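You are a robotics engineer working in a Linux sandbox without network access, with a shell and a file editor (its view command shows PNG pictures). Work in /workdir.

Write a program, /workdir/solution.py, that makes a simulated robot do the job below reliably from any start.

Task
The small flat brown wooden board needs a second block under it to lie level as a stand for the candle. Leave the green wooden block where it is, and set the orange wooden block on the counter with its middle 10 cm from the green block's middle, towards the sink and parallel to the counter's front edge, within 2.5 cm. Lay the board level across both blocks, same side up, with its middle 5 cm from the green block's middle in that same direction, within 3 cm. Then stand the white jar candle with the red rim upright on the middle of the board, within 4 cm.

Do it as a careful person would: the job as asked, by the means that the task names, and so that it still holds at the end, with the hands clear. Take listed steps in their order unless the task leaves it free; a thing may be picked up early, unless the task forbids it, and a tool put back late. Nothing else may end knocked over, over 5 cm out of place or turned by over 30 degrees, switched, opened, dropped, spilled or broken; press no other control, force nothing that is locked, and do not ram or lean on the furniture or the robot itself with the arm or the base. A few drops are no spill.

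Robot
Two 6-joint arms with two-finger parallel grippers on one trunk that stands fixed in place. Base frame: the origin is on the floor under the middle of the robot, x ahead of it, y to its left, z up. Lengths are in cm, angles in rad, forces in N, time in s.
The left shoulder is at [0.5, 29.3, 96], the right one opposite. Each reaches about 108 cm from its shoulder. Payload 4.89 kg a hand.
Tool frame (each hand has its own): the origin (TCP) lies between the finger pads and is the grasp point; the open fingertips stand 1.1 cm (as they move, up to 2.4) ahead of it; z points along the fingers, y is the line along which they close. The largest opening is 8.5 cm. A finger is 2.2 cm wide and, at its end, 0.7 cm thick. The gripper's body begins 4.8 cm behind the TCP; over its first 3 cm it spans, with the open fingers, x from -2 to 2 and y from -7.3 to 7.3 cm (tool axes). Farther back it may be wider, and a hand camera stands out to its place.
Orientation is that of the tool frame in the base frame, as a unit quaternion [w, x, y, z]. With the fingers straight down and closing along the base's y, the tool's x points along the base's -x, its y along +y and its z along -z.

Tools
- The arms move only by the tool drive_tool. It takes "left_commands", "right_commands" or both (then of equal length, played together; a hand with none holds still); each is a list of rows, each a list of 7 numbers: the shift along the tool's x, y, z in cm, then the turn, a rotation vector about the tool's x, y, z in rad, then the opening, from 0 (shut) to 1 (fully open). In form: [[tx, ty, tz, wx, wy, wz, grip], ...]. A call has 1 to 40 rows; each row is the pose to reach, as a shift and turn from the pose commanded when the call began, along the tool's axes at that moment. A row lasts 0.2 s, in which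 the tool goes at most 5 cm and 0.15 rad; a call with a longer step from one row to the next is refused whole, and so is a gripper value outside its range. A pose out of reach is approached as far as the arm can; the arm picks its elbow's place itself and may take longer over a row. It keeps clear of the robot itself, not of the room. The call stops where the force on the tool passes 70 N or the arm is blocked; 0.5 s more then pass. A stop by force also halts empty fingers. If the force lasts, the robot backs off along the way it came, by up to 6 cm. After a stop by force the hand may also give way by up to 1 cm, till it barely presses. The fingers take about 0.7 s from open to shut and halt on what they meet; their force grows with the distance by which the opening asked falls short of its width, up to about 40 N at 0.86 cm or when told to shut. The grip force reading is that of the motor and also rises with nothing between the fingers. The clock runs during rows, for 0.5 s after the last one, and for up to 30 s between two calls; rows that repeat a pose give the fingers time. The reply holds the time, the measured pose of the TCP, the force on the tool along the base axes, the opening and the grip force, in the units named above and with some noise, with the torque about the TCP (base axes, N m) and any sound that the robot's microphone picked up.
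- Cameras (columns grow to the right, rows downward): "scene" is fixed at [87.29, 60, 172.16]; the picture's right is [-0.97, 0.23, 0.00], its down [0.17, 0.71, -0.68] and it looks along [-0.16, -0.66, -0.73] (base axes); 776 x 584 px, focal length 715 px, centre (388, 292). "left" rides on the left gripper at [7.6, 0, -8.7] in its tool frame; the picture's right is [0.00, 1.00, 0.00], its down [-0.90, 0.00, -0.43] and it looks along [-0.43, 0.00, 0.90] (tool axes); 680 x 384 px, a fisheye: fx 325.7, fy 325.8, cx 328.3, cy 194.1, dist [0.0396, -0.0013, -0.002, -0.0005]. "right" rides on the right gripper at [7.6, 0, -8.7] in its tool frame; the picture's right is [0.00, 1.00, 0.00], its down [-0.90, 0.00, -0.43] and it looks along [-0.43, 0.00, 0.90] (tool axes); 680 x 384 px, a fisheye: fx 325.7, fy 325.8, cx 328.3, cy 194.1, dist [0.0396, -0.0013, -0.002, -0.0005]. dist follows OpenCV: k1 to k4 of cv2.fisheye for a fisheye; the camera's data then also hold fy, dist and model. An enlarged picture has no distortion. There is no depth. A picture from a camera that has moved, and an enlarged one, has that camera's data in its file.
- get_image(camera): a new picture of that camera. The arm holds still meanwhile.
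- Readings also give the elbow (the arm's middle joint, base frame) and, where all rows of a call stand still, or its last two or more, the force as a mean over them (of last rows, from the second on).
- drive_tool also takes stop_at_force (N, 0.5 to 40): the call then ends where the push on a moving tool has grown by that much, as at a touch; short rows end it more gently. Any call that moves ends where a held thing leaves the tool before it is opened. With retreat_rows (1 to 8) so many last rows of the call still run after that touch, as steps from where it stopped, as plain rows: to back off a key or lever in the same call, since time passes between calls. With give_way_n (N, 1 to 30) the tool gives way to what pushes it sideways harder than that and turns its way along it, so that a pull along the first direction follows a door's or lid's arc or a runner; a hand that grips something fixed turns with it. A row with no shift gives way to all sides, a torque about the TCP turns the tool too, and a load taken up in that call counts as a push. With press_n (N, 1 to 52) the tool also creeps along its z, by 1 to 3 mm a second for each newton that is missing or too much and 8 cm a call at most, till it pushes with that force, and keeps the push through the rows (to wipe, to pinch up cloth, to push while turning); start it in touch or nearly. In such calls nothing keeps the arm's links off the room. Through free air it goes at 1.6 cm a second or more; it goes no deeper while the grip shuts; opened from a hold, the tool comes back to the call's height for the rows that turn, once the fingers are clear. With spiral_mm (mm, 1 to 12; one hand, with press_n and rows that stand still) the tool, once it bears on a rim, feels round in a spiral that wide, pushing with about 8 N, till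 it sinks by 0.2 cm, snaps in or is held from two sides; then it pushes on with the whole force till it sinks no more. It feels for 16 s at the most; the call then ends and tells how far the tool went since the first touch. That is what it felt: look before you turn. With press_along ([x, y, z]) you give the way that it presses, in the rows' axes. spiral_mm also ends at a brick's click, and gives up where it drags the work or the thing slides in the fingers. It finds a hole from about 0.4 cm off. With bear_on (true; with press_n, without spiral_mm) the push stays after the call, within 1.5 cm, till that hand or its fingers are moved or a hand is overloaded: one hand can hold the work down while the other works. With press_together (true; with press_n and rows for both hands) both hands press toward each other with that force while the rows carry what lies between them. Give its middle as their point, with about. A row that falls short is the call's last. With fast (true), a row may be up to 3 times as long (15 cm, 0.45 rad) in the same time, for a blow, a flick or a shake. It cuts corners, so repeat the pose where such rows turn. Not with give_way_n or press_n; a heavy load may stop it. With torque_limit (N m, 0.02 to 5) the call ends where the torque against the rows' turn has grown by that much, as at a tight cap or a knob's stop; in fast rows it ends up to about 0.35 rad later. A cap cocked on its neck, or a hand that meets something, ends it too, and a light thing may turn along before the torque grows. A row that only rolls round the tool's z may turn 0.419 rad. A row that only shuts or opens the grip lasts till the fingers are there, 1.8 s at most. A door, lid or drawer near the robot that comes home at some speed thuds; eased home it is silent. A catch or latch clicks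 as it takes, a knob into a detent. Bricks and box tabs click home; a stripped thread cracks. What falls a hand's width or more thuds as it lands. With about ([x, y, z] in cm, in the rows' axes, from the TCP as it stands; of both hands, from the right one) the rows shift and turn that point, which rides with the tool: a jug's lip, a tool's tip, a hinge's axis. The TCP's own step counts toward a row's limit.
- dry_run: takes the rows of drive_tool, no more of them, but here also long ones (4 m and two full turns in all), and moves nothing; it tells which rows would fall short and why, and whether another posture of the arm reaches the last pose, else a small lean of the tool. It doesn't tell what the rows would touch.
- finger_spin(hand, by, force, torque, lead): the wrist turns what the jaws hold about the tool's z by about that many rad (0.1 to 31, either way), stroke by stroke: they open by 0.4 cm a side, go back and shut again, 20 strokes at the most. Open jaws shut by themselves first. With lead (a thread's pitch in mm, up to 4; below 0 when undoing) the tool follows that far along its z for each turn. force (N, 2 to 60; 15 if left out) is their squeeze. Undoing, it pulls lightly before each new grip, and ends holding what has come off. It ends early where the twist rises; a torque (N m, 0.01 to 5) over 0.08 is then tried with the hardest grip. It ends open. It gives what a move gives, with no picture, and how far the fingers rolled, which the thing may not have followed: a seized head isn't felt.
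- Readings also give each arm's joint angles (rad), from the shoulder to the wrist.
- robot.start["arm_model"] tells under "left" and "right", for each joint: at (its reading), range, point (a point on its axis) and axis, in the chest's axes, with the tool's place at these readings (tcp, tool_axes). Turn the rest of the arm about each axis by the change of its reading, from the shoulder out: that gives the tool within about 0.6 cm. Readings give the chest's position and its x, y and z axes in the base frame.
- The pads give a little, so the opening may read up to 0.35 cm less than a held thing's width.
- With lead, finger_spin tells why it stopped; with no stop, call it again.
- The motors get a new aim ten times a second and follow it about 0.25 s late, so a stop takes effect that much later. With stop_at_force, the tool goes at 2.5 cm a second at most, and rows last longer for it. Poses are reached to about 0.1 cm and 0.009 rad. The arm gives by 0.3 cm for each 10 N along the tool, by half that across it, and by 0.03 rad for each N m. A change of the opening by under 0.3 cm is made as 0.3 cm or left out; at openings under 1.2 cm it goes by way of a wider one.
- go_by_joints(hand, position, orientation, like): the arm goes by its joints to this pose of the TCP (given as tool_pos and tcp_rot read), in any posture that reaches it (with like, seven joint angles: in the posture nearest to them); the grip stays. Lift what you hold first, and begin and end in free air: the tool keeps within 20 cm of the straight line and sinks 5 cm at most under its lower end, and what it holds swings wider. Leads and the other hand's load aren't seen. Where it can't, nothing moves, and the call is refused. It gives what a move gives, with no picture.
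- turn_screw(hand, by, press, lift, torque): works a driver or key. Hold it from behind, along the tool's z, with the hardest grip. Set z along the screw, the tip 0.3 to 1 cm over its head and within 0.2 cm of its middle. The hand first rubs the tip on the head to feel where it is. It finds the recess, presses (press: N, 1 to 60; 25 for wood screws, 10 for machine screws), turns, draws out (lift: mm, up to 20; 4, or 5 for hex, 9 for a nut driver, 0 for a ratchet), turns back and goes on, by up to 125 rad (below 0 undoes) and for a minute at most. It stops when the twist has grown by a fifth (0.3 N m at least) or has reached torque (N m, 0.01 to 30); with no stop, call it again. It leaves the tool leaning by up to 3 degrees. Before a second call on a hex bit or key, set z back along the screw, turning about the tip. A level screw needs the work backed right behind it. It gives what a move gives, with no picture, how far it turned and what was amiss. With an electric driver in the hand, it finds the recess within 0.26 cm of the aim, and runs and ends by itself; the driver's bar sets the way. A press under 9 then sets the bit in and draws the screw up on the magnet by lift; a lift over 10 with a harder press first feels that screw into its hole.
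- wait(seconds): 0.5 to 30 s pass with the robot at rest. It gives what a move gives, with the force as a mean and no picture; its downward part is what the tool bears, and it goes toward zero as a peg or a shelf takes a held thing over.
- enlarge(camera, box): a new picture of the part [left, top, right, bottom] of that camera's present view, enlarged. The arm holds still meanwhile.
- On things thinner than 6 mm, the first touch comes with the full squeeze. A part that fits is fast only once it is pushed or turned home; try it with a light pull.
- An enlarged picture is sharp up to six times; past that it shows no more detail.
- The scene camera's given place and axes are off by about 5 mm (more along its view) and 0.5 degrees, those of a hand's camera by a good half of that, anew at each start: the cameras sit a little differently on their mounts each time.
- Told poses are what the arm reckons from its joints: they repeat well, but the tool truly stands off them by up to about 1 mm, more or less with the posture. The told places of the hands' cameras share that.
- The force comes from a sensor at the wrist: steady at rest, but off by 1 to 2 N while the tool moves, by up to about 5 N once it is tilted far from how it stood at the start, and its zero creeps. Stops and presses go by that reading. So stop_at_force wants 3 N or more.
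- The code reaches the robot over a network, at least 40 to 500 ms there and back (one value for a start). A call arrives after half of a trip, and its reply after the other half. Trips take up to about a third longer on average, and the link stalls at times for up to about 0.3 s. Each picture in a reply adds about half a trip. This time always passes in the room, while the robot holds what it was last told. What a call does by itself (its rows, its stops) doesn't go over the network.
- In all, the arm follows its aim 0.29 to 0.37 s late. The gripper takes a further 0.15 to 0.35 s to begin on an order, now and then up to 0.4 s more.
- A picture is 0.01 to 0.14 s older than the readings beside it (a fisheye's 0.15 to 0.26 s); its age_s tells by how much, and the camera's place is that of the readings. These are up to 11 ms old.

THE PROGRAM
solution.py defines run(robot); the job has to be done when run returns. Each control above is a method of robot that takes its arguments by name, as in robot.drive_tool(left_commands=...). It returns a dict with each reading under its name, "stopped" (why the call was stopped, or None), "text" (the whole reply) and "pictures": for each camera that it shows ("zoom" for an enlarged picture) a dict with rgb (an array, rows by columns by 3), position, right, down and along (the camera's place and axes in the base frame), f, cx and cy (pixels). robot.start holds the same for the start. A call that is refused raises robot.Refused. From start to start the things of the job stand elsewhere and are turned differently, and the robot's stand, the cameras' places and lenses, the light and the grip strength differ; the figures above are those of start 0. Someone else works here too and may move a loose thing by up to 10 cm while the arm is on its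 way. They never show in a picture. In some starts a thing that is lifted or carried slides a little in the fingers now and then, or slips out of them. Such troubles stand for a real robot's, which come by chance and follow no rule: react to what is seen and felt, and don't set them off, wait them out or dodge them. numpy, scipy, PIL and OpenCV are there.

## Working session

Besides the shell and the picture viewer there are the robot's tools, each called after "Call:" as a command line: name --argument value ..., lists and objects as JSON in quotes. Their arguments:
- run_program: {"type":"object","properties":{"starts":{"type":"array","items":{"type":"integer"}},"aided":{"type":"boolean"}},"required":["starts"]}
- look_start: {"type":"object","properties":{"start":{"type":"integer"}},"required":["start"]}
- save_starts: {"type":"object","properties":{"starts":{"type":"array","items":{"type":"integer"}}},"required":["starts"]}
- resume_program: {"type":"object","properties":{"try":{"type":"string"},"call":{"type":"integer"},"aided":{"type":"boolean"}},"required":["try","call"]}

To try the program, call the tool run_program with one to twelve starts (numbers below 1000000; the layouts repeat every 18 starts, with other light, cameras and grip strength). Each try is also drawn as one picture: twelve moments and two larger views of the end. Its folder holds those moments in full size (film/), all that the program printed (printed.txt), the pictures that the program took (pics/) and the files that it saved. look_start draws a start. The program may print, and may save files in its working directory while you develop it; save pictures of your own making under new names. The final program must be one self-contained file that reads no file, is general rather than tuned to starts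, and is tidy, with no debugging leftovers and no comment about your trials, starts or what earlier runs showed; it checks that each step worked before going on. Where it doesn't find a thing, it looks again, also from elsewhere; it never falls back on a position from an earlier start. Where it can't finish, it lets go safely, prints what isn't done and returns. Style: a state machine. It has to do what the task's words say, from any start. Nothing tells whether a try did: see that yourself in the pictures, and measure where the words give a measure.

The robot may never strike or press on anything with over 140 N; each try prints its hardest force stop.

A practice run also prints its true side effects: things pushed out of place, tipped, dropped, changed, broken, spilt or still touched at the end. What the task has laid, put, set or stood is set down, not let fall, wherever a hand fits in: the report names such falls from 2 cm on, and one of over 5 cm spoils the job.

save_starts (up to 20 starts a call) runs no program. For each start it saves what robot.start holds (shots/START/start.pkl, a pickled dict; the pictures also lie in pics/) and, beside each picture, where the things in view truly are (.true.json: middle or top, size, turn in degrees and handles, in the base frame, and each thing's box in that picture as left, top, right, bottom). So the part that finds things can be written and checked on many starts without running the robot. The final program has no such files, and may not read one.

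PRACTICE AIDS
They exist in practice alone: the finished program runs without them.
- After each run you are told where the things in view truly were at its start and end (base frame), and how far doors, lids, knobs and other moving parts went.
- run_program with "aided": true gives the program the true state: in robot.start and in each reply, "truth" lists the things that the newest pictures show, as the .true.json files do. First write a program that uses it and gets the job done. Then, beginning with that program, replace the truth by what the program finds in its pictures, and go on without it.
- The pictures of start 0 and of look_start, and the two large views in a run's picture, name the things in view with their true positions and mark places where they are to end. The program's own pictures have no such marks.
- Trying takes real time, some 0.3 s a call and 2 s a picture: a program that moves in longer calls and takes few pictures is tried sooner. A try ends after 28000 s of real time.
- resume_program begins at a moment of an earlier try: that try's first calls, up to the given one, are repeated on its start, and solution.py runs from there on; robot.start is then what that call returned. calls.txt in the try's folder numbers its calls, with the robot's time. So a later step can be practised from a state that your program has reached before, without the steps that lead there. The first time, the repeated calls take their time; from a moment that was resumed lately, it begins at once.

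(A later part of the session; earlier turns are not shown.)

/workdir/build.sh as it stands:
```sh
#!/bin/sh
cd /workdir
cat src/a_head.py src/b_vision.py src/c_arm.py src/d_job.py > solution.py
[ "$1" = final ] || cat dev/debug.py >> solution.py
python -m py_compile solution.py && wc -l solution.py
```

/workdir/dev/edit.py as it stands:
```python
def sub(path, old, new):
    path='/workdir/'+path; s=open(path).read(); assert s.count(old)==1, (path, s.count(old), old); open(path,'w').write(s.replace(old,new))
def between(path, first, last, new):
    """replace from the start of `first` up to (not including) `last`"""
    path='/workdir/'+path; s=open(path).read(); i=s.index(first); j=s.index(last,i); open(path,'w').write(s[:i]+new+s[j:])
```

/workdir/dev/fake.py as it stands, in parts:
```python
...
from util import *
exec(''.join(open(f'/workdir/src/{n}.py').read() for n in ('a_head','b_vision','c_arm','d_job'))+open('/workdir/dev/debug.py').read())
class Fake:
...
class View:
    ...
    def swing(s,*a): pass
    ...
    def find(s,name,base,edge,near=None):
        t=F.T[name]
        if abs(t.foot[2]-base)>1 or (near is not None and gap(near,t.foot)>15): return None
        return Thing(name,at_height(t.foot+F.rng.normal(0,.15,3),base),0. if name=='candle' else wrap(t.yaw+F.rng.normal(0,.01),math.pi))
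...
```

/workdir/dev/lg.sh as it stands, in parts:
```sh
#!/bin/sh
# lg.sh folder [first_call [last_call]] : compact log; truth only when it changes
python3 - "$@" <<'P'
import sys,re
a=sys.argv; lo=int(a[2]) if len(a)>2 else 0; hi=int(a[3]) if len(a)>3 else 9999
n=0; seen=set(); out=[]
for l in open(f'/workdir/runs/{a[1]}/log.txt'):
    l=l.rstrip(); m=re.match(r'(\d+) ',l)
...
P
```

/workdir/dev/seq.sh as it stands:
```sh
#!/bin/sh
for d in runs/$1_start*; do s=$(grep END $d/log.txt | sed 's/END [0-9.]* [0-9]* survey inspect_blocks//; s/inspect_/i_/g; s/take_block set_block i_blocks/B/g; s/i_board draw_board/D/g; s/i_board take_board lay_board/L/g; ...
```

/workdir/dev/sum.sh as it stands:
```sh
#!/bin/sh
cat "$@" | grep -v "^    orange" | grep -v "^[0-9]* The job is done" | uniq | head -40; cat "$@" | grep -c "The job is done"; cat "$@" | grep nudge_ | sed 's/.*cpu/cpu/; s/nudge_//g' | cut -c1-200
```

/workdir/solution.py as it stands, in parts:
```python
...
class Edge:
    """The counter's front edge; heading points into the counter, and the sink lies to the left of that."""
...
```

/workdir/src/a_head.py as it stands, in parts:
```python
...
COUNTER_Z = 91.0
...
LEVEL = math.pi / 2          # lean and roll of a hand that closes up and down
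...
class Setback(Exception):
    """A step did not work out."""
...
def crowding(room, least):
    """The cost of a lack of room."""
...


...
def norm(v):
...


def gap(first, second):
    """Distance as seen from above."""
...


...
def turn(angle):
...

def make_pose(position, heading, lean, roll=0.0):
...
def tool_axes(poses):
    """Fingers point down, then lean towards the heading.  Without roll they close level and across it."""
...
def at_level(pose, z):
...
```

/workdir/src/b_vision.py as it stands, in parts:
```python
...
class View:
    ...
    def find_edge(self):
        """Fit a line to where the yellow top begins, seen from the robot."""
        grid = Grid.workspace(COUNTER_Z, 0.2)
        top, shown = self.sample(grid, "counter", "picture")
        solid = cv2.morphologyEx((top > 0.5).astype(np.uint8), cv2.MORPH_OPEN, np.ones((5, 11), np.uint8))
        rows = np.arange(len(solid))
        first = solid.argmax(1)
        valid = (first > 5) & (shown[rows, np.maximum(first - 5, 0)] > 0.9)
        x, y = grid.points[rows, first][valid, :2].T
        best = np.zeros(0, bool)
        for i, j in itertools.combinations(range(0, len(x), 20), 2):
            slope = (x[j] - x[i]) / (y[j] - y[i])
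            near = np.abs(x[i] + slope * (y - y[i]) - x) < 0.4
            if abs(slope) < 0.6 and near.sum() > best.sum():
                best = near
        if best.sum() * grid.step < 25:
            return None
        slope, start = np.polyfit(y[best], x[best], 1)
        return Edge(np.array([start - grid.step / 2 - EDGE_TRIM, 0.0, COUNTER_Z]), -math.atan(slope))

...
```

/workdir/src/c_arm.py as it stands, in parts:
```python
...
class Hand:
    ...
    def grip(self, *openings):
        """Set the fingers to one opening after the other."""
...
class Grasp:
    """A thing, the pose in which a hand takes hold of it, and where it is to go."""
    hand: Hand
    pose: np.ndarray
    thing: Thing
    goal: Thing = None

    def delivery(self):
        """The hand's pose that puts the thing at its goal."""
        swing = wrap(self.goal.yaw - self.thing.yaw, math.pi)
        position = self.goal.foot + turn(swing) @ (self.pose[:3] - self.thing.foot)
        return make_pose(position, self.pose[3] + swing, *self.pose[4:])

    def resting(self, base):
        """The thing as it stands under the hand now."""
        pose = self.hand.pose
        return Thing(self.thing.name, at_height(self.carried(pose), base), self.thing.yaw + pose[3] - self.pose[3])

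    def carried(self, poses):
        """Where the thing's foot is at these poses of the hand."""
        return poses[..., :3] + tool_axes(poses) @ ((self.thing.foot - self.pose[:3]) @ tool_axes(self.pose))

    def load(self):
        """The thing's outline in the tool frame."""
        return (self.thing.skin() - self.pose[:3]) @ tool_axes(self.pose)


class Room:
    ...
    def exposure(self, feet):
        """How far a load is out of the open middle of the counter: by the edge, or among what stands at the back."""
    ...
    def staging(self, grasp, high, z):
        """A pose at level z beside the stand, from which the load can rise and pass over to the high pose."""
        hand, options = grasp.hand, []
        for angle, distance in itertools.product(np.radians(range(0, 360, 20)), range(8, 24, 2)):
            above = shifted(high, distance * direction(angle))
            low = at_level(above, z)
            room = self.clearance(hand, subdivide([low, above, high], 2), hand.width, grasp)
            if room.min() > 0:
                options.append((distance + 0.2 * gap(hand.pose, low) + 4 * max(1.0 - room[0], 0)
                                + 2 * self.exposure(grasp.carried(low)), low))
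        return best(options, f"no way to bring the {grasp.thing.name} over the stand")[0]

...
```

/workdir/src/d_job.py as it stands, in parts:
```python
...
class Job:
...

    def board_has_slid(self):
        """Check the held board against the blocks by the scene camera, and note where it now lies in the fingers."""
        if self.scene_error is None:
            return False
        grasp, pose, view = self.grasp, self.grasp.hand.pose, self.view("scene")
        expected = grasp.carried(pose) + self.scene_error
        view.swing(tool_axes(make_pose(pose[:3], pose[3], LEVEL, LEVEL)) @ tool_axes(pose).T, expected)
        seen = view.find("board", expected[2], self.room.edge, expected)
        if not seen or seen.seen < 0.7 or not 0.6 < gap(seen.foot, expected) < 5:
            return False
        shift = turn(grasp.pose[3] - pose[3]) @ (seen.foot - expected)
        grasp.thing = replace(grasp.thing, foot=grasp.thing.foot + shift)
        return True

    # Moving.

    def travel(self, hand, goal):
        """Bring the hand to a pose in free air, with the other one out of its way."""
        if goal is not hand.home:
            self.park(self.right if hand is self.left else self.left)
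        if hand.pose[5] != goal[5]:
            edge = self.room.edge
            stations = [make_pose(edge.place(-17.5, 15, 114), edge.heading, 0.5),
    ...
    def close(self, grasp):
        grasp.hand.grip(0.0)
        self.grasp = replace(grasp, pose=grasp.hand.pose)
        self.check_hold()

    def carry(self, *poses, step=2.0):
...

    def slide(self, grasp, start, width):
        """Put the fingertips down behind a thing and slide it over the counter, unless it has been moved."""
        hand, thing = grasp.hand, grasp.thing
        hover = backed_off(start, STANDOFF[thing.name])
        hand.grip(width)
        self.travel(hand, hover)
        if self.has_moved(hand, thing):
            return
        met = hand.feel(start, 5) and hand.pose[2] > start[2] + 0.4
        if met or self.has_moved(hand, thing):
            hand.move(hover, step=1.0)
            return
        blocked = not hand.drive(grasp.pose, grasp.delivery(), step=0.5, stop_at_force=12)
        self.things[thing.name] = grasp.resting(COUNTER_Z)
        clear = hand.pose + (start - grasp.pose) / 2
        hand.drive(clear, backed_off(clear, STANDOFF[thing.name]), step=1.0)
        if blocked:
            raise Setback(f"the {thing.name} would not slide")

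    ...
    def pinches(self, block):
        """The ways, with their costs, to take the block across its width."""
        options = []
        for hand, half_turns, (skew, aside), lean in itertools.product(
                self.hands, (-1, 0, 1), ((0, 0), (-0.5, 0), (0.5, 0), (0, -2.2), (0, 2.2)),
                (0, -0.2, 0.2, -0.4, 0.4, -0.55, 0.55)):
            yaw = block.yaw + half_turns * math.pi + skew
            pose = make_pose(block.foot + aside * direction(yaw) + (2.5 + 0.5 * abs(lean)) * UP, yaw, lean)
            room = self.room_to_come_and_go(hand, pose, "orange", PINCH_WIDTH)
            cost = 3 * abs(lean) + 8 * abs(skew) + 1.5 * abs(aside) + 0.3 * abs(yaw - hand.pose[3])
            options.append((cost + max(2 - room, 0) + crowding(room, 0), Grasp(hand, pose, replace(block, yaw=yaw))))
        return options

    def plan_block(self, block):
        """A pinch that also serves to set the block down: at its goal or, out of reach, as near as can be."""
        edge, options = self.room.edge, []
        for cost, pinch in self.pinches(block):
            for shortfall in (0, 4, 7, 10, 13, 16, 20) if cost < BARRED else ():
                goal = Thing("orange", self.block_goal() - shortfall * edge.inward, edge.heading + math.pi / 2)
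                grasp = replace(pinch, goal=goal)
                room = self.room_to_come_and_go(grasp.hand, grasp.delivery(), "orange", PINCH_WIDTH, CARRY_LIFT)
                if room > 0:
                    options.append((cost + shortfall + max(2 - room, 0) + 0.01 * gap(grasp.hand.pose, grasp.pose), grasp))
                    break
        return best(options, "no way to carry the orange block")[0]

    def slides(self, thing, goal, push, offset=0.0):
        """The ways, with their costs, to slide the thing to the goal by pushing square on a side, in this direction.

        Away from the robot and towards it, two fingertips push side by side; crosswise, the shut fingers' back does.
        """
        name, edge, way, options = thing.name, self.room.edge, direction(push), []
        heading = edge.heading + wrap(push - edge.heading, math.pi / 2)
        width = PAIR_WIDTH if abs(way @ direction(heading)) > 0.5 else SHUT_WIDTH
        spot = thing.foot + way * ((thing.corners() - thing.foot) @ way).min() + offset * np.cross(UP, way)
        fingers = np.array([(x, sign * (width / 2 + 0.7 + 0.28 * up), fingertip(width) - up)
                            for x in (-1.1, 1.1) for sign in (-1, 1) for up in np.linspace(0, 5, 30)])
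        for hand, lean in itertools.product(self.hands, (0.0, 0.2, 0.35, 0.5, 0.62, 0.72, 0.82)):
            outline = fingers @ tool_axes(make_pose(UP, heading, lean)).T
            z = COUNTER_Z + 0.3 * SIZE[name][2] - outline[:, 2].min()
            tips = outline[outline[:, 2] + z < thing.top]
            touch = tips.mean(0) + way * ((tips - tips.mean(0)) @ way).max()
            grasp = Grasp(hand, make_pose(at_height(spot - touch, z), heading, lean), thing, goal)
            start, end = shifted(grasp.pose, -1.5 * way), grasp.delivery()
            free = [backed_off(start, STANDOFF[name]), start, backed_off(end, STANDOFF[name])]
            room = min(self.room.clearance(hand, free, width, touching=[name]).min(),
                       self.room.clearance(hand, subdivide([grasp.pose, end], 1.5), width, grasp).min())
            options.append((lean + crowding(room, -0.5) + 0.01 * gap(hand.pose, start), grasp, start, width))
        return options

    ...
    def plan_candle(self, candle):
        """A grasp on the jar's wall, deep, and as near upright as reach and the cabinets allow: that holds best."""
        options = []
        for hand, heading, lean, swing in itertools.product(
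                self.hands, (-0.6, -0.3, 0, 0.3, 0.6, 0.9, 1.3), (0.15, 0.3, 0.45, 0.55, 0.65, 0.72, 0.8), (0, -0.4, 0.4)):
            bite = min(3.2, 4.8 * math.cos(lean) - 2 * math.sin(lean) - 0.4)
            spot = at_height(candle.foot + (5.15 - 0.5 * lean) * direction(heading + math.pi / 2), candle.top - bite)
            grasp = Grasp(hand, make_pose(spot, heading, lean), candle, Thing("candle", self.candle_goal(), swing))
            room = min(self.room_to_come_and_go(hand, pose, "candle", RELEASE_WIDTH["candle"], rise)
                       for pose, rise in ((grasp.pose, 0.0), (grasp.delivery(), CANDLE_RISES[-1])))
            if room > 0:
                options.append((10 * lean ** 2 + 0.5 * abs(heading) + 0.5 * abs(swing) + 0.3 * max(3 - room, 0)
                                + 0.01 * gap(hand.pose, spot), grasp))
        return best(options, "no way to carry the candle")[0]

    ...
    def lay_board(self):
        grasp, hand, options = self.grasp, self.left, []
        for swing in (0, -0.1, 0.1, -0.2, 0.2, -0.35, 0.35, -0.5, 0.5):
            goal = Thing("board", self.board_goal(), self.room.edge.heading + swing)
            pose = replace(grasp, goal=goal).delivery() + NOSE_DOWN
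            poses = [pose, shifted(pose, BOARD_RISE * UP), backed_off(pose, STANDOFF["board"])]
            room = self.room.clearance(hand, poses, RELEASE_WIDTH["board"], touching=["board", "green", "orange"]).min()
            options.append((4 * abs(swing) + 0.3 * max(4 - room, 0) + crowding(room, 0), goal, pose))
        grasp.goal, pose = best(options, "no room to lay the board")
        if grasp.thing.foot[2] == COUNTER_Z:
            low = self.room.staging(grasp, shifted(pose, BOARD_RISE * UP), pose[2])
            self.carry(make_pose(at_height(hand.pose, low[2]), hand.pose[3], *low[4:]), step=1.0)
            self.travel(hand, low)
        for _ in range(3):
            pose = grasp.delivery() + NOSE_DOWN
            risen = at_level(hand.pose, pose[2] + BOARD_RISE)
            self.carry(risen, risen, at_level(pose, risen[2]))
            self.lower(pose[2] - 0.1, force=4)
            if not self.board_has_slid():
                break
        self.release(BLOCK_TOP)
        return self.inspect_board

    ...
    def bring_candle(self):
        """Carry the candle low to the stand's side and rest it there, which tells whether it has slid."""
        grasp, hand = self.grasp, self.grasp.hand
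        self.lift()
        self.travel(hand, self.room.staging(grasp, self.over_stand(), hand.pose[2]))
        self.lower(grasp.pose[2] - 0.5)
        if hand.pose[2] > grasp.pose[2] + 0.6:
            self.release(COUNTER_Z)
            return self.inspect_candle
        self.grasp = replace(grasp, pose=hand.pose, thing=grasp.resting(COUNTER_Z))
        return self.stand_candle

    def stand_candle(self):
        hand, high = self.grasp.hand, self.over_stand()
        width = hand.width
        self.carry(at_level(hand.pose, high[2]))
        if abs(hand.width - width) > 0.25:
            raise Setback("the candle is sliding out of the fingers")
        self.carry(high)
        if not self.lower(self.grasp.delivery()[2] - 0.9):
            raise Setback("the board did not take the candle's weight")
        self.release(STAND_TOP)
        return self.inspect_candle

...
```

Call:
run_program --starts '[128,146,164,182,200,218,236,254,272,290]' --aided true

```text
start 128: the program ran to its end; ended at 228 s after 97 calls; force stops 0; side effects: none; picture: runs/018_start128/film.png
truly, at the start (base frame, cm): building brick middle [79.3, -37.1, 93.0], turned -90.0 degrees; toaster counter top [86.0, -20.0, 91.0], turned -90.0 degrees; butter dish lid middle [74.4, 25.3, 91.6], turned 0.0 degrees; jar candle middle [89.7, -23.3, 97.2], turned 162.0 degrees
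truly, at the end (base frame, cm): building brick middle [99.9, -0.3, 93.0], turned -90.0 degrees; toaster counter top [86.0, -20.0, 91.0], turned -90.0 degrees; butter dish lid middle [100.0, -5.3, 95.6], turned -1.0 degrees; jar candle middle [99.7, -5.5, 102.5], turned -178.0 degrees
truly, parts that move: toaster lever slides from 0 (shut) to 76 (open) mm: -0 at the start, -0 to -0 on the way, -0 at the end; toaster browning dial turns from 0 (shut) to 250 (open) degrees: 100 at the start, 100 to 100 on the way, 100 at the end; cutlery drawer slides from 0 (shut) to 450 (open) mm: 0 at the start, 0 to 0 on the way, 0 at the end; utensil drawer slides from 0 (shut) to 450 (open) mm: 0 at the start, 0 to 0 on the way, 0 at the end; toaster cancel button slides from 0 (shut) to 2 (open) mm: -0 at the start, -0 to -0 on the way, -0 at the end; sink tap turns from 0 (shut) to 70 (open) degrees: 0 at the start, 0 to 0 on the way, 0 at the end; tap spout turns from -75 (shut) to 60 (open) degrees: -42 at the start, -42 to -42 on the way, -42 at the end; sink lamp switch turns from -25 (shut) to 25 (open) degrees: 25 at the start, 25 to 25 on the way, 25 at the end
The job is done.

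start 146: the program ran to its end; ended at 275 s after 109 calls; force stops 0; side effects: none; picture: runs/018_start146/film.png
truly, at the start (base frame, cm): building brick middle [79.3, -37.1, 93.0], turned -90.0 degrees; toaster counter top [86.0, -20.0, 91.0], turned -90.0 degrees; butter dish lid middle [74.4, 25.3, 91.6], turned 0.0 degrees; jar candle middle [89.7, -23.3, 97.2], turned 162.0 degrees; toaster cancel button middle [99.8, -29.7, 94.8], slid to -0.0 (shut 0.0, open 0.2); pull-out bread board middle [92.7, -38.8, 86.3], slid to 0.0 (shut 0.0, open 36.0); toaster browning dial middle [100.0, -35.7, 94.8], turned to 100.0 degrees (shut 0.0, open 250.0)
truly, at the end (base frame, cm): building brick middle [100.6, -0.5, 93.0], turned -90.0 degrees; toaster counter top [86.0, -20.0, 91.0], turned -90.0 degrees; butter dish lid middle [99.8, -5.3, 95.6], turned -5.0 degrees; jar candle middle [100.7, -5.0, 102.5], turned 162.0 degrees
truly, parts that move: toaster cancel button slides from 0 (shut) to 2 (open) mm: -0 at the start, -0 to -0 on the way, -0 at the end; pull-out bread board slides from 0 (shut) to 360 (open) mm: 0 at the start, 0 to 0 on the way, 0 at the end; toaster browning dial turns from 0 (shut) to 250 (open) degrees: 100 at the start, 100 to 100 on the way, 100 at the end; toaster lever slides from 0 (shut) to 76 (open) mm: -0 at the start, -0 to -0 on the way, -0 at the end; cutlery drawer slides from 0 (shut) to 450 (open) mm: 0 at the start, 0 to 0 on the way, 0 at the end; sink lamp switch turns from -25 (shut) to 25 (open) degrees: 25 at the start, 25 to 25 on the way, 25 at the end; utensil drawer slides from 0 (shut) to 450 (open) mm: 0 at the start, 0 to 0 on the way, 0 at the end; sink tap turns from 0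 (shut) to 70 (open) degrees: 0 at the start, 0 to 0 on the way, 0 at the end
The job is done.

start 164: the program ran to its end; ended at 244 s after 97 calls; force stops 0; side effects: none; picture: runs/018_start164/film.png
truly, at the start (base frame, cm): building brick middle [79.3, -37.1, 93.0], turned -90.0 degrees; toaster counter top [86.0, -20.0, 91.0], turned -90.0 degrees; butter dish lid middle [74.4, 25.3, 91.6], turned 0.0 degrees; jar candle middle [89.7, -23.3, 97.2], turned 162.0 degrees
truly, at the end (base frame, cm): building brick middle [100.0, -0.3, 93.0], turned -88.0 degrees; toaster counter top [86.0, -20.0, 91.0], turned -90.0 degrees; butter dish lid middle [99.7, -5.1, 95.6], turned 2.0 degrees; jar candle middle [100.4, -4.2, 102.5], turned -167.0 degrees
truly, parts that move: toaster lever slides from 0 (shut) to 76 (open) mm: -0 at the start, -0 to -0 on the way, -0 at the end; toaster browning dial turns from 0 (shut) to 250 (open) degrees: 100 at the start, 100 to 100 on the way, 100 at the end; cutlery drawer slides from 0 (shut) to 450 (open) mm: 0 at the start, 0 to 0 on the way, 0 at the end; utensil drawer slides from 0 (shut) to 450 (open) mm: 0 at the start, 0 to 0 on the way, 0 at the end; toaster cancel button slides from 0 (shut) to 2 (open) mm: -0 at the start, -0 to -0 on the way, -0 at the end; sink tap turns from 0 (shut) to 70 (open) degrees: 0 at the start, 0 to 0 on the way, 0 at the end; tap spout turns from -75 (shut) to 60 (open) degrees: -42 at the start, -42 to -42 on the way, -42 at the end; sink lamp switch turns from -25 (shut) to 25 (open) degrees: 25 at the start, 25 to 25 on the way, 25 at the end
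The job is done.

start 182: the program ran to its end; ended at 236 s after 98 calls; force stops 0; side effects: building brick was pushed out of place; picture: runs/018_start182/film.png
truly, at the start (base frame, cm): building brick middle [79.3, -37.1, 93.0], turned -90.0 degrees; toaster counter top [86.0, -20.0, 91.0], turned -90.0 degrees; butter dish lid middle [74.4, 25.3, 91.6], turned 0.0 degrees; jar candle middle [89.7, -23.3, 97.2], turned 162.0 degrees
truly, at the end (base frame, cm): building brick middle [100.5, -9.7, 93.0], turned -124.0 degrees; toaster counter top [86.0, -20.0, 91.0], turned -90.0 degrees; butter dish lid middle [99.2, -1.9, 93.3], turned 5.0 degrees; jar candle middle [89.7, -23.3, 97.2], turned 162.0 degrees
truly, parts that move: toaster lever slides from 0 (shut) to 76 (open) mm: -0 at the start, -0 to -0 on the way, -0 at the end; toaster browning dial turns from 0 (shut) to 250 (open) degrees: 100 at the start, 100 to 100 on the way, 100 at the end; cutlery drawer slides from 0 (shut) to 450 (open) mm: 0 at the start, 0 to 0 on the way, 0 at the end; utensil drawer slides from 0 (shut) to 450 (open) mm: 0 at the start, 0 to 0 on the way, 0 at the end; toaster cancel button slides from 0 (shut) to 2 (open) mm: -0 at the start, -0 to -0 on the way, -0 at the end; sink tap turns from 0 (shut) to 70 (open) degrees: 0 at the start, 0 to 0 on the way, 0 at the end; tap spout turns from -75 (shut) to 60 (open) degrees: -42 at the start, -42 to -42 on the way, -42 at the end
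nudge_block: no way to bring the orange into the open
nudge_block: no way to bring the orange into the open
nudge_block: no way to bring the orange into the open
nudge_block: no way to bring the orange into the open
Not done: set the orange block, lay the board, stand the candle.

start 200: the program ran to its end; ended at 272 s after 102 calls; force stops 0; side effects: none; picture: runs/018_start200/film.png
truly, at the start (base frame, cm): building brick middle [79.3, -37.1, 93.0], turned -90.0 degrees; toaster counter top [86.0, -20.0, 91.0], turned -90.0 degrees; butter dish lid middle [74.4, 25.3, 91.6], turned 0.0 degrees; jar candle middle [89.7, -23.3, 97.2], turned 162.0 degrees
truly, at the end (base frame, cm): building brick middle [100.0, -0.5, 93.0], turned -90.0 degrees; toaster counter top [86.0, -20.0, 91.0], turned -90.0 degrees; butter dish lid middle [100.2, -5.2, 95.6], turned -6.0 degrees; jar candle middle [99.8, -5.5, 102.5], turned 176.0 degrees
truly, parts that move: toaster lever slides from 0 (shut) to 76 (open) mm: -0 at the start, -0 to -0 on the way, -0 at the end; toaster browning dial turns from 0 (shut) to 250 (open) degrees: 100 at the start, 100 to 100 on the way, 100 at the end; cutlery drawer slides from 0 (shut) to 450 (open) mm: 0 at the start, 0 to 0 on the way, 0 at the end; utensil drawer slides from 0 (shut) to 450 (open) mm: 0 at the start, 0 to 0 on the way, 0 at the end; toaster cancel button slides from 0 (shut) to 2 (open) mm: -0 at the start, -0 to -0 on the way, -0 at the end; sink tap turns from 0 (shut) to 70 (open) degrees: 0 at the start, 0 to 0 on the way, 0 at the end; tap spout turns from -75 (shut) to 60 (open) degrees: -42 at the start, -42 to -42 on the way, -42 at the end; sink lamp switch turns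 from -25 (shut) to 25 (open) degrees: 25 at the start, 25 to 25 on the way, 25 at the end
The job is done.

start 218: the program ran to its end; ended at 265 s after 97 calls; force stops 0; side effects: none; picture: runs/018_start218/film.png
truly, at the start (base frame, cm): building brick middle [79.3, -37.1, 93.0], turned -90.0 degrees; toaster counter top [86.0, -20.0, 91.0], turned -90.0 degrees; butter dish lid middle [74.4, 25.3, 91.6], turned 0.0 degrees; jar candle middle [89.7, -23.3, 97.2], turned 162.0 degrees
truly, at the end (base frame, cm): building brick middle [100.2, -0.5, 93.0], turned -90.0 degrees; toaster counter top [86.0, -20.0, 91.0], turned -90.0 degrees; butter dish lid middle [100.1, -5.2, 95.6], turned -7.0 degrees; jar candle middle [99.9, -5.3, 102.5], turned 180.0 degrees
truly, parts that move: toaster lever slides from 0 (shut) to 76 (open) mm: -0 at the start, -0 to -0 on the way, -0 at the end; toaster browning dial turns from 0 (shut) to 250 (open) degrees: 100 at the start, 100 to 100 on the way, 100 at the end; cutlery drawer slides from 0 (shut) to 450 (open) mm: 0 at the start, 0 to 0 on the way, 0 at the end; utensil drawer slides from 0 (shut) to 450 (open) mm: 0 at the start, 0 to 0 on the way, 0 at the end; toaster cancel button slides from 0 (shut) to 2 (open) mm: -0 at the start, -0 to -0 on the way, -0 at the end; sink tap turns from 0 (shut) to 70 (open) degrees: 0 at the start, 0 to 0 on the way, 0 at the end; tap spout turns from -75 (shut) to 60 (open) degrees: -42 at the start, -42 to -42 on the way, -42 at the end; sink lamp switch turns from -25 (shut) to 25 (open) degrees: 25 at the start, 25 to 25 on the way, 25 at the end
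The job is done.

start 236: the program ran to its end; ended at 251 s after 105 calls; force stops 0; side effects: none; picture: runs/018_start236/film.png
truly, at the start (base frame, cm): building brick middle [79.3, -37.1, 93.0], turned -90.0 degrees; toaster counter top [86.0, -20.0, 91.0], turned -90.0 degrees; butter dish lid middle [74.4, 25.3, 91.6], turned 0.0 degrees; jar candle middle [89.7, -23.3, 97.2], turned 162.0 degrees
truly, at the end (base frame, cm): building brick middle [99.8, -0.5, 93.0], turned -90.0 degrees; toaster counter top [86.0, -20.0, 91.0], turned -90.0 degrees; butter dish lid middle [100.2, -5.1, 95.6], turned -1.0 degrees; jar candle middle [99.5, -5.3, 102.5], turned 176.0 degrees
truly, parts that move: toaster lever slides from 0 (shut) to 76 (open) mm: -0 at the start, -0 to -0 on the way, -0 at the end; toaster browning dial turns from 0 (shut) to 250 (open) degrees: 100 at the start, 100 to 100 on the way, 100 at the end; cutlery drawer slides from 0 (shut) to 450 (open) mm: 0 at the start, 0 to 0 on the way, 0 at the end; utensil drawer slides from 0 (shut) to 450 (open) mm: 0 at the start, 0 to 0 on the way, 0 at the end; toaster cancel button slides from 0 (shut) to 2 (open) mm: -0 at the start, -0 to -0 on the way, -0 at the end; sink tap turns from 0 (shut) to 70 (open) degrees: 0 at the start, 0 to 0 on the way, 0 at the end; tap spout turns from -75 (shut) to 60 (open) degrees: -42 at the start, -42 to -42 on the way, -42 at the end; sink lamp switch turns from -25 (shut) to 25 (open) degrees: 25 at the start, 25 to 25 on the way, 25 at the end
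The job is done.

start 254: the program ran to its end; ended at 313 s after 128 calls; force stops 0; side effects: none; picture: runs/018_start254/film.png
truly, at the start (base frame, cm): building brick middle [79.3, -37.1, 93.0], turned -90.0 degrees; toaster counter top [86.0, -20.0, 91.0], turned -90.0 degrees; butter dish lid middle [74.4, 25.3, 91.6], turned 0.0 degrees; jar candle middle [89.7, -23.3, 97.2], turned 162.0 degrees; honey bottle middle [87.0, -61.5, 100.5], turned -90.0 degrees; toaster cancel button middle [99.8, -29.7, 94.8], slid to -0.0 (shut 0.0, open 0.2); toaster browning dial middle [100.0, -35.7, 94.8], turned to 100.0 degrees (shut 0.0, open 250.0)
truly, at the end (base frame, cm): building brick middle [100.4, -0.5, 93.0], turned -90.0 degrees; toaster counter top [86.0, -20.0, 91.0], turned -90.0 degrees; butter dish lid middle [100.0, -5.4, 95.6], turned -6.0 degrees; jar candle middle [100.3, -5.6, 102.5], turned -178.0 degrees
truly, parts that move: toaster cancel button slides from 0 (shut) to 2 (open) mm: -0 at the start, -0 to -0 on the way, -0 at the end; toaster browning dial turns from 0 (shut) to 250 (open) degrees: 100 at the start, 100 to 100 on the way, 100 at the end; toaster lever slides from 0 (shut) to 76 (open) mm: -0 at the start, -0 to -0 on the way, -0 at the end; cutlery drawer slides from 0 (shut) to 450 (open) mm: 0 at the start, 0 to 0 on the way, 0 at the end; utensil drawer slides from 0 (shut) to 450 (open) mm: 0 at the start, 0 to 0 on the way, 0 at the end; sink tap turns from 0 (shut) to 70 (open) degrees: 0 at the start, 0 to 0 on the way, 0 at the end; tap spout turns from -75 (shut) to 60 (open) degrees: -42 at the start, -42 to -42 on the way, -42 at the end; sink lamp switch turns from -25 (shut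) to 25 (open) degrees: 25 at the start, 25 to 25 on the way, 25 at the end
bring_candle: no way to bring the candle over the stand
The job is done.

start 272: the program ran to its end; ended at 265 s after 100 calls; force stops 0; side effects: none; picture: runs/018_start272/film.png
truly, at the start (base frame, cm): building brick middle [79.3, -37.1, 93.0], turned -90.0 degrees; toaster counter top [86.0, -20.0, 91.0], turned -90.0 degrees; butter dish lid middle [74.4, 25.3, 91.6], turned 0.0 degrees; jar candle middle [89.7, -23.3, 97.2], turned 162.0 degrees
truly, at the end (base frame, cm): building brick middle [100.2, -0.6, 93.0], turned -89.0 degrees; toaster counter top [86.0, -20.0, 91.0], turned -90.0 degrees; butter dish lid middle [99.8, -5.0, 95.6], turned -5.0 degrees; jar candle middle [100.5, -4.8, 102.5], turned -171.0 degrees
truly, parts that move: toaster cancel button slides from 0 (shut) to 2 (open) mm: -0 at the start, -0 to -0 on the way, -0 at the end; toaster lever slides from 0 (shut) to 76 (open) mm: -0 at the start, -0 to -0 on the way, -0 at the end; toaster browning dial turns from 0 (shut) to 250 (open) degrees: 100 at the start, 100 to 100 on the way, 100 at the end; cutlery drawer slides from 0 (shut) to 450 (open) mm: 0 at the start, 0 to 0 on the way, 0 at the end; utensil drawer slides from 0 (shut) to 450 (open) mm: 0 at the start, 0 to 0 on the way, 0 at the end; sink tap turns from 0 (shut) to 70 (open) degrees: 0 at the start, 0 to 0 on the way, 0 at the end; tap spout turns from -75 (shut) to 60 (open) degrees: -42 at the start, -42 to -42 on the way, -42 at the end; sink lamp switch turns from -25 (shut) to 25 (open) degrees: 25 at the start, 25 to 25 on the way, 25 at the end
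The job is done.

start 290: the program ran to its end; ended at 272 s after 100 calls; force stops 0; side effects: none; picture: runs/018_start290/film.png
truly, at the start (base frame, cm): building brick middle [79.3, -37.1, 93.0], turned -90.0 degrees; toaster counter top [86.0, -20.0, 91.0], turned -90.0 degrees; butter dish lid middle [74.4, 25.3, 91.6], turned 0.0 degrees; jar candle middle [89.7, -23.3, 97.2], turned 162.0 degrees
truly, at the end (base frame, cm): building brick middle [99.9, -0.1, 93.0], turned -90.0 degrees; toaster counter top [86.0, -20.0, 91.0], turned -90.0 degrees; butter dish lid middle [99.2, -5.3, 95.6], turned 0.0 degrees; jar candle middle [99.7, -5.7, 102.5], turned 179.0 degrees
truly, parts that move: toaster lever slides from 0 (shut) to 76 (open) mm: -0 at the start, -0 to -0 on the way, -0 at the end; toaster browning dial turns from 0 (shut) to 250 (open) degrees: 100 at the start, 100 to 100 on the way, 100 at the end; cutlery drawer slides from 0 (shut) to 450 (open) mm: 0 at the start, 0 to 0 on the way, 0 at the end; utensil drawer slides from 0 (shut) to 450 (open) mm: 0 at the start, 0 to 0 on the way, 0 at the end; toaster cancel button slides from 0 (shut) to 2 (open) mm: -0 at the start, -0 to -0 on the way, -0 at the end; sink tap turns from 0 (shut) to 70 (open) degrees: 0 at the start, 0 to 0 on the way, 0 at the end; tap spout turns from -75 (shut) to 60 (open) degrees: -42 at the start, -42 to -42 on the way, -42 at the end; sink lamp switch turns from -25 (shut) to 25 (open) degrees: 25 at the start, 25 to 25 on the way, 25 at the end
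The job is done.
```

```bash
cd /workdir && dev/seq.sh 018; python dev/tgrip.py 018
```

```text
== runs/018_start128:  B take_block push_block i_blocks D L C
== runs/018_start146:  B take_block push_block i_blocks take_block push_block i_blocks D L C
   has_moved orange True
== runs/018_start164:  B take_block push_block i_blocks D L C
== runs/018_start182:  B take_block push_block i_blocks D L i_board i_blocks nudge_block recover i_blocks nudge_block recover i_blocks nudge_block recover i_blocks nudge_block
== runs/018_start200:  B take_block push_block i_blocks D L i_board i_candle take_candle i_candle take_candle bring_candle stand_candle i_candle
   has_moved candle True
== runs/018_start218:  B take_block push_block i_blocks D L C
== runs/018_start236:  B take_block push_block i_blocks D L i_board i_candle take_candle i_candle take_candle bring_candle stand_candle i_candle
   has_moved candle True
== runs/018_start254:  B take_block push_block i_blocks D D L i_board i_candle take_candle bring_candle recover C
   has_moved board True
== runs/018_start272:  B take_block push_block i_blocks D L C
== runs/018_start290:  B take_block push_block i_blocks D L C
018_start128 h 0.28 lean 0.66 vision [ 0.2 -0.2] gripped [-0.33 -4.76] set [-0.26 -4.76]
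018_start146 h 0.59 lean 0.71 vision [0.  0.2] gripped [-0.31 -4.71] set [-0.05 -4.76]
018_start164 h 0.28 lean 0.67 vision [0.2 0.1] gripped [-0.34 -4.78] set [ 0.6  -4.64]
018_start182
018_start200 h 0.28 lean 0.64 vision [-0.3 -0.1] gripped [-0.36 -4.81] set [-0.31 -4.92]
018_start218 h 0.28 lean 0.65 vision [-0.  -0.1] gripped [-0.34 -4.72] set [-0.36 -4.76]
018_start236 h 0.29 lean 0.64 vision [-0.3 -0. ] gripped [-0.37 -4.72] set [-0.44 -4.85]
018_start254 h 0.29 lean 0.66 vision [0.1 0.4] gripped [-0.42 -4.71] h 0.29 lean 0.67 vision [ 0.3 -0.1] gripped [-0.42 -4.76] set [-0.49 -4.85]
018_start272 h 0.28 lean 0.67 vision [ 0.1 -0.3] gripped [-0.41 -4.75] set [ 0.4  -4.67]
018_start290 h 0.25 lean 0.67 vision [-0.1 -0.3] gripped [-0.16 -4.67] set [-0.35 -4.72]
```

```bash
cd /workdir && n=$(awk '/^[0-9]+ /{n=$1} /STATE take_board/{print n; exit}' runs/018_start182/log.txt); dev/lg.sh 018_start182 $((n+6)) $((n+30)) | cut -c1-170; ls runs/018_start182/pics/*.png | tail -18 | xargs -n1 basename | tr '\n' ' '
```

```text
59 t 143.1 image left eye [45.6 31.6 103.6]
   has_moved board False
   route left [54.5 24.3 91.7 0 1.6 1.6]
60 t 146.4 left 5  p [54.37 24.38 91.64] F [-1.2 1.8 -1.7] w 5.45
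61 t 150.2 left 14 {6} p [60.61 24.55 91.65] F [-1.5 1.4 -2.1] w 5.45
62 t 152.3 left 2  p [60.61 24.54 91.69] F [-1.6 1.6 -0.8] w 1.31
63 t 153.9 left 3  p [60.6 24.54 93.1] F [-1.3 1.4 -2.9] w 1.29
STATE lay_board
64 t 156 left 5  p [60.58 24.54 97.07] F [-1.6 1.7 -2.5] w 1.29
   route left [89.8 10.7 97.1 -0 1.4 1.6]
65 t 160.7 left 18  p [89.79 10.55 97.09] F [-1 1.4 -2.5] w 0.92
66 t 163.9 left 11  p [92.48 -4.98 98.92] F [-1.4 2 -2.1] w 0.92
67 t 166.4 left 8 {4} p [92.53 -5.01 97.06] F [-1.9 1.3 0.3] w 0.92
68 t 166.4 image scene eye [69.9 71.3 161.1]
      T brick [100.4 -9.8 93.1] yaw -122 tilt 3
      T board [103 -4.5 95.7] yaw 3 tilt 4
      T brick [97.6 -17.8 93] yaw -105 tilt 0
   in hand board [102.9 -3.42 95.12] yaw 0 seen 0.98 expected [99.21 -3.46 95.12] error [-0.54 1.59 0]
69 t 169 left 5  p [88.76 -5.05 98.81] F [-1 1.4 -2.6] w 0.92
70 t 171.6 left 8 {4} p [88.82 -5.12 96.95] F [-1.4 1.3 -0.5] w 0.97
71 t 171.6 image scene eye [69.9 71.3 161.1]
      T brick [100.4 -9.7 93] yaw -123 tilt 0
      T board [99.3 -4.7 95.9] yaw 3 tilt 3
   in hand board [99.39 -4.09 94.37] yaw -2 seen 0.97 expected [99.13 -3.53 94.37] error [-0.54 1.59 0]
72 t 174 left 4  p [88.59 -4.54 98.8] F [-1 0.6 -2.6] w 0.92
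73 t 176.5 left 8 {4} p [88.62 -4.58 97.01] F [-1.6 1.5 -0.3] w 0.92
74 t 176.5 image scene eye [69.9 71.3 161.1]
      T brick [100.5 -9.7 93] yaw -124 tilt 0
      T board [99.1 -4.1 95.9] yaw 3 tilt 3
   in hand board [99.16 -3.45 94.38] yaw -2 seen 0.97 expected [99.19 -3.55 94.38] error [-0.54 1.59 0]
75 t 180.7 left 6  p [88.65 -4.58 97.02] F [-1.2 1.1 -1.6] w 5.36
76 t 183.3 left 8  p [82.1 -4.5 96.96] F [-1.1 1 -2.1] w 5.36
STATE inspect_board
   route left [53 19.1 110 -0 1.6 1.6]
77 t 186.8 left 13  p [52.88 18.91 110.05] F [-1.1 1.3 -2.4] w 5.36
78 t 192.1 go_by left 0  p [47 15.06 114.05] F [-0.2 -0.2 -0.6] w 5.36
   route left [95 3.1 106.9 2.1 -0.7 -0]
79 t 198.8 left 29  p [94.92 3.07 106.85] F [-0.7 0.7 0.5] w 5.36
80 t 200.6 left 2  p [94.92 3.08 106.85] F [-0.6 0.6 0.7] w 8.51
81 t 200.6 image left eye [95.1 3 118.3]
      T board [99.2 -1.9 93.3] yaw 5 tilt 28
   look ('board',) -> board [99.8 -2.47 91] yaw 5 seen 0.94
STATE inspect_blocks
   route left [91.9 -8.4 103.4 2.1 -0.9 -0]
82 t 203.5 left 5  p [91.83 -8.47 103.45] F [-0.5 1.1 0.6] w 8.51
83 t 203.5 image left eye [90.8 -6.6 114.8]
   look ('green',) -> green [97.84 -18.2 91] yaw 73 seen 0.98
   route left [95.3 0.1 103.4 2.1 -0.9 -0]
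055_right.png 060_left.png 063_left.png 069_left.png 075_scene.png 076_left.png 087_scene.png 090_scene.png 093_scene.png 102_left.png 104_left.png 106_left.png 109_left.png 111_left.png 113_left.png 115_left.png 118_left.png 120_left.png 
```

```bash
cd /workdir && python - <<'E'
import sys; sys.path.insert(0,'dev')
from edit import *
A,C,D='src/a_head.py','src/c_arm.py','src/d_job.py'
between(D,"    def board_has_slid(self):","    # Moving.",'''    def track_board(self):
        """Note where the held board lies in the fingers, by the scene camera; tells how far it has slid."""
        if self.scene_error is None:
            return 0.0
        grasp, pose, view = self.grasp, self.grasp.hand.pose, self.view("scene")
        expected = grasp.carried(pose) + self.scene_error
        view.swing(tool_axes(make_pose(pose[:3], pose[3], LEVEL, LEVEL)) @ tool_axes(pose).T, expected)
        seen = view.find("board", expected[2], self.room.edge, expected)
        if not seen or seen.seen < 0.7 or not 0.6 < gap(seen.foot, expected) < 5:
            return 0.0
        shift = turn(grasp.pose[3] - pose[3]) @ (seen.foot - expected)
        grasp.thing = replace(grasp.thing, foot=grasp.thing.foot + shift)
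        return norm(shift)

''')
sub(D,"if not self.board_has_slid():","if not self.track_board():")
sub(D,'''            self.travel(hand, low)
''','''            self.travel(hand, low)
            if abs(hand.width - grasp.width) > 0.15 or self.track_board() > 2:
                raise Setback("the board is sliding out of the fingers")
''')
sub(D,"self.grasp = replace(grasp, pose=grasp.hand.pose)","self.grasp = replace(grasp, pose=grasp.hand.pose, width=grasp.hand.width)")
sub(D,"self.grasp = replace(grasp, pose=hand.pose, thing=grasp.resting(COUNTER_Z))","self.grasp = replace(grasp, pose=hand.pose, thing=grasp.resting(COUNTER_Z), width=hand.width)")
sub(D,'''        width = hand.width
        self.carry(at_level(hand.pose, high[2]))
        if abs(hand.width - width) > 0.25:
''','''        self.carry(at_level(hand.pose, high[2]))
        if abs(hand.width - self.grasp.width) > 0.25:
''')
sub(C,'''    """A thing, the pose in which a hand takes hold of it, and where it is to go."""''','''    """A thing, the pose in which a hand takes hold of it, where it is to go, and the fingers' opening on it."""''')
sub(C,"    goal: Thing = None\n","    goal: Thing = None\n    width: float = None\n")
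sub(C,'''            if room.min() > 0:
                options.append((distance + 0.2 * gap(hand.pose, low) + 4 * max(1.0 - room[0], 0)
                                + 2 * self.exposure(grasp.carried(low)), low))
''','''            cost = distance + 0.2 * gap(hand.pose, low) + 2 * self.exposure(grasp.carried(low))
            options.append((cost + 4 * max(1 - room[0], 0) + 3 * crowding(room.min(), -0.5), low))
''')
# slides carry their opening in the grasp
sub(D,"    def slide(self, grasp, start, width):","    def slide(self, grasp, start):")
sub(D,"        hand.grip(width)\n        self.travel(hand, hover)","        hand.grip(grasp.width)\n        self.travel(hand, hover)")
sub(D,"heading, lean), thing, goal)\n            start, end","heading, lean), thing, goal, width)\n            start, end")
sub(D,"gap(hand.pose, start), grasp, start, width))","gap(hand.pose, start), grasp, start))")
s=open('dev/debug.py').read().replace('board_has_slid','track_board'); open('dev/debug.py','w').write(s)
E
grep -h "SETBACK\|STATE bring" runs/018_start254/log.txt | cut -c1-250; (python dev/fake.py 0 17 q > /tmp/f1.txt 2>&1 &) ; python dev/fake.py 18 35 q > /tmp/f2.txt 2>&1; sleep 15; dev/sum.sh /tmp/f1.txt /tmp/f2.txt | head; python3 - <<'E'
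import glob,re
for f in sorted(glob.glob('/workdir/runs/01[5-8]*/log.txt')):
    st='';W=[]
    for l in open(f):
        if l.startswith('STATE'): st=l.split()[1]
        m=re.search(r' w ([\d.]+) gf',l)
        if m and st in('take_board','lay_board') and float(m[1])<2: W.append(float(m[1]))
    if max(W)-min(W)>0.05: print(f.split('/')[-2],W)
E
```

```text
STATE bring_candle | green [100.35, -10.13, 91.0] yaw -89 seen 1.00; orange [100.86, -0.39, 91.0] yaw -90 seen 1.00; board [100.12, -5.0, 95.0] yaw -6 seen 0.96; candle [89.83, -22.95, 91.0] yaw 0 seen 1.00 | edge ([64.62, 0.0, 91.0], np.float64(-0.0
STATE bring_candle | green [100.35, -10.13, 91.0] yaw -89 seen 1.00; orange [100.86, -0.39, 91.0] yaw -90 seen 1.00; board [100.38, -5.34, 95.0] yaw -6 seen 0.97; candle [89.79, -23.12, 91.0] yaw 0 seen 1.00 | edge ([64.62, 0.0, 91.0], np.float64(-0.
36
cpu 15 23  board lean ('r', 0.15) [('orange', [3.0, 2.0]), ('board', [6.0, 27.0])]
cpu 17 28  board board lean ('l', 0.3) [('orange', [-8.0, -8.0]), ('board', [18.0, 44.0]), ('candle', [-4.0, -5.0])]
cpu 8 23  block lean ('r', 0.15) [('candle', [-13.0, -6.0]), ('orange', [14.0, 18.0])]
cpu 8 21  board lean ('l', 0.3) [('board', [-8.0, 40.0])]
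cpu 23 34  board board board lean ('l', 0.45) [('orange', [-6.0, -5.0]), ('board', [20.0, 39.0]), ('candle', [-2.0, -5.0])]
cpu 9 19  board lean ('r', 0.3) [('board', [13.0, 30.0])]
015_start10 [1.27, 1.27, 1.27, 1.27, 1.27, 1.27, 1.27, 1.33]
015_start4 [1.33, 1.33, 1.33, 1.28, 1.28, 1.28]
017_start116 [1.33, 1.28, 1.28, 1.28, 1.28, 1.28]
018_start182 [1.31, 1.29, 1.29, 0.92, 0.92, 0.92, 0.92, 0.97, 0.92, 0.92]
018_start218 [1.32, 1.32, 1.27, 1.27, 1.27, 1.27]
018_start236 [1.28, 1.28, 1.28, 1.28, 1.28, 1.31, 0.88, 0.91]
```

```bash
cd /workdir && n=$(awk '/^[0-9]+ /{n=$1} /STATE lay_board/{print n; exit}' runs/018_start236/log.txt); dev/lg.sh 018_start236 $((n)) $((n+16)) | cut -c1-150
```

```text
63 t 136.6 left 3  p [60.69 24.82 93.08] F [0.2 4 -5.6] w 1.28
STATE lay_board
64 t 138.5 left 5  p [60.7 24.76 97.15] F [0.2 3.4 -4.7] w 1.28
   route left [89.5 10.2 97.1 -0 1.4 1.6]
65 t 142.9 left 18  p [89.42 10.25 96.96] F [-0.1 3.8 -4.6] w 1.28
66 t 146 left 12  p [92.18 -5.5 98.9] F [-0.1 3.4 -4.7] w 1.28
67 t 148.2 left 8 {4} p [92.26 -5.6 96.98] F [-0.1 3.8 -2.8] w 1.31
68 t 148.2 image scene eye [84.3 66.7 171.1]
      T board [101.3 -5.3 95.7] yaw 0 tilt 7
      T brick [100.1 -10.3 93] yaw -90 tilt 1
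   in hand board [101.28 -4.41 95.04] yaw -4 seen 0.73 expected [99.91 -4.22 95.04] error [0.39 1.4 0]
69 t 150 left 4  p [90.92 -5.25 98.8] F [-0.1 3.7 -4.4] w 0.88
70 t 152.4 left 8 {4} p [91 -5.28 97.29] F [-0.4 3.8 -2.5] w 0.91 STOP row 8 (left: touch
71 t 152.4 image scene eye [84.3 66.7 171.1]
      T board [100.4 -5.1 95.9] yaw 0 tilt 7
      T brick [100.1 -10.3 93.1] yaw -90 tilt 3
   in hand board [100.4 -4.07 95.11] yaw -3 seen 0.80 expected [100 -4.09 95.11] error [0.39 1.4 0]
72 t 155.3 left 6  p [91 -5.29 97.26] F [0.1 3.5 -4.2] w 5.41
73 t 157.5 left 8  p [84.44 -5.26 97.28] F [-0.1 3.9 -4.1] w 5.41
STATE inspect_board
   route left [53 19 110 -0 1.6 1.6]
74 t 160.8 left 13  p [52.98 18.91 110.1] F [0 3.5 -4.9] w 5.41
75 t 165.8 go_by left 0  p [46.95 15.01 114] F [0.1 1.2 -1.6] w 5.41
   route left [94.8 2.8 106.9 2.1 -0.7 -0]
76 t 172.3 left 29  p [94.87 2.78 106.93] F [0.8 0.7 -0.3] w 5.41
77 t 174 left 2  p [94.86 2.79 106.93] F [0.8 0.6 -0.2] w 8.48
78 t 174 image left eye [94.9 2.5 118.4]
      T board [100.2 -5.1 95.6] yaw -1 tilt 0
      T brick [100.1 -10.3 93] yaw -91 tilt 0
   look ('board',) -> board [100.49 -5.05 95] yaw -1 seen 1.00
STATE inspect_candle
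   route left [85.9 -15 114.1 2.1 -0.7 -0]
79 t 176.7 left 8  p [85.91 -15.01 114.06] F [0.9 0.3 -0.2] w 8.48
```

```bash
cd /workdir && python - <<'E'
import sys; sys.path.insert(0,'dev')
from edit import *
B='src/b_vision.py'
s=open(B).read(); i=s.index("        best = np.zeros(0, bool)"); j=s.index("        return Edge(np.array([start")
s=s[:i]+s[i:j].replace("best","on_line")+s[j:]; open(B,'w').write(s)
E
./build.sh final; python -m pyflakes solution.py 2>&1 | head; awk 'length>120{print FILENAME": "FNR": "length}' src/*.py; for n in $(grep -o "^[A-Z_]\+" solution.py | sort -u; grep -o "def [a-z_]*" solution.py | cut -c5- | sort -u); do c=$(grep -cw "$n" solution.py); [ $c -lt 2 ] && echo unused $n; done; sed -n '/def pinches/,/def plan_candle/p' src/d_job.py | head -0
```

```text
1284 solution.py
python3.13: No module named pyflakes
src/d_job.py: 288: 122
src/d_job.py: 352: 123
unused L
```

```bash
cd /workdir && python - <<'E'
import sys; sys.path.insert(0,'dev')
from edit import *
D='src/d_job.py'
sub(D,'''                    options.append((cost + shortfall + max(2 - room, 0) + 0.01 * gap(grasp.hand.pose, grasp.pose), grasp))
''','''                    options.append((cost + shortfall + max(2 - room, 0), grasp))
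''')
sub(D,'''            cost = 3 * abs(lean) + 8 * abs(skew) + 1.5 * abs(aside) + 0.3 * abs(yaw - hand.pose[3])
            options.append((cost + max(2 - room, 0) + crowding(room, 0), Grasp(hand, pose, replace(block, yaw=yaw))))
''','''            cost = (3 * abs(lean) + 8 * abs(skew) + 1.5 * abs(aside) + max(2 - room, 0) + crowding(room, 0)
                    + 0.3 * abs(yaw - hand.pose[3]) + 0.01 * gap(hand.pose, pose))
            options.append((cost, Grasp(hand, pose, replace(block, yaw=yaw))))
''')
sub(D,'''                self.hands, (-0.6, -0.3, 0, 0.3, 0.6, 0.9, 1.3), (0.15, 0.3, 0.45, 0.55, 0.65, 0.72, 0.8), (0, -0.4, 0.4)):
''','''                self.hands, (-0.6, -0.3, 0, 0.3, 0.6, 0.9, 1.3),
                (0.15, 0.3, 0.45, 0.55, 0.65, 0.72, 0.8), (0, -0.4, 0.4)):
''')
E
python3 - <<'E'
import glob,re
out=[];o2=[]
for f in sorted(glob.glob('/workdir/runs/01[5-8]*/log.txt')):
    st='';z=None;prev=None
    for l in open(f):
        if l.startswith('STATE'): st=l.split()[1]
        m=re.search(r' p \[.*?, .*?, (.*?)\]',l)
        if m and 'stop_at' in l:
            zz=float(m[1])
            if st=='stand_candle': out.append(round(zz-prev-5.3,1))
            if st=='set_block': o2.append(round(zz-prev,1))
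            prev=zz
print('candle',out); print('block',o2)
E
```

```text
candle [-0.0, -0.0, 0.2, -0.0, -0.0, 0.2, -0.0, -0.0, -0.0, -0.0, -0.0, -0.0, -0.1, 0.6, 0.0, -0.0, -0.0, -0.1, -0.1, -0.0, -0.1, -0.0, -0.0, 0.0, 0.0, -0.0, -0.0, -0.0, -0.0, -0.0, -0.0, -0.0, -0.0, -0.1, -0.1, -0.0, -0.0, -0.0, -0.0]
block [0.5, 0.0, 0.0, 0.0, -0.0, 0.3, 0.0, 0.0, 0.0, 0.5, 0.0, 0.0, 0.3, 0.5, 0.0, 0.0, 0.0, 0.0, -0.0, 0.0, 0.8, 0.0, 0.1, -0.0, 0.0, 0.4, 0.1, 0.0, 0.0, 0.0, -0.0, 0.0, 0.0, 0.0, 0.0, -0.0, 0.0, 0.0, 0.0, 0.8]
```

```bash
cd /workdir && (python dev/fake.py 0 8 q > /tmp/f1.txt 2>&1 &) ; python dev/fake.py 9 17 > /tmp/f2.txt 2>&1; sleep 25; dev/sum.sh /tmp/f1.txt /tmp/f2.txt | head -3; ./build.sh final; cp solution.py old/final_v1.py
```

```text
9
1286 solution.py
```

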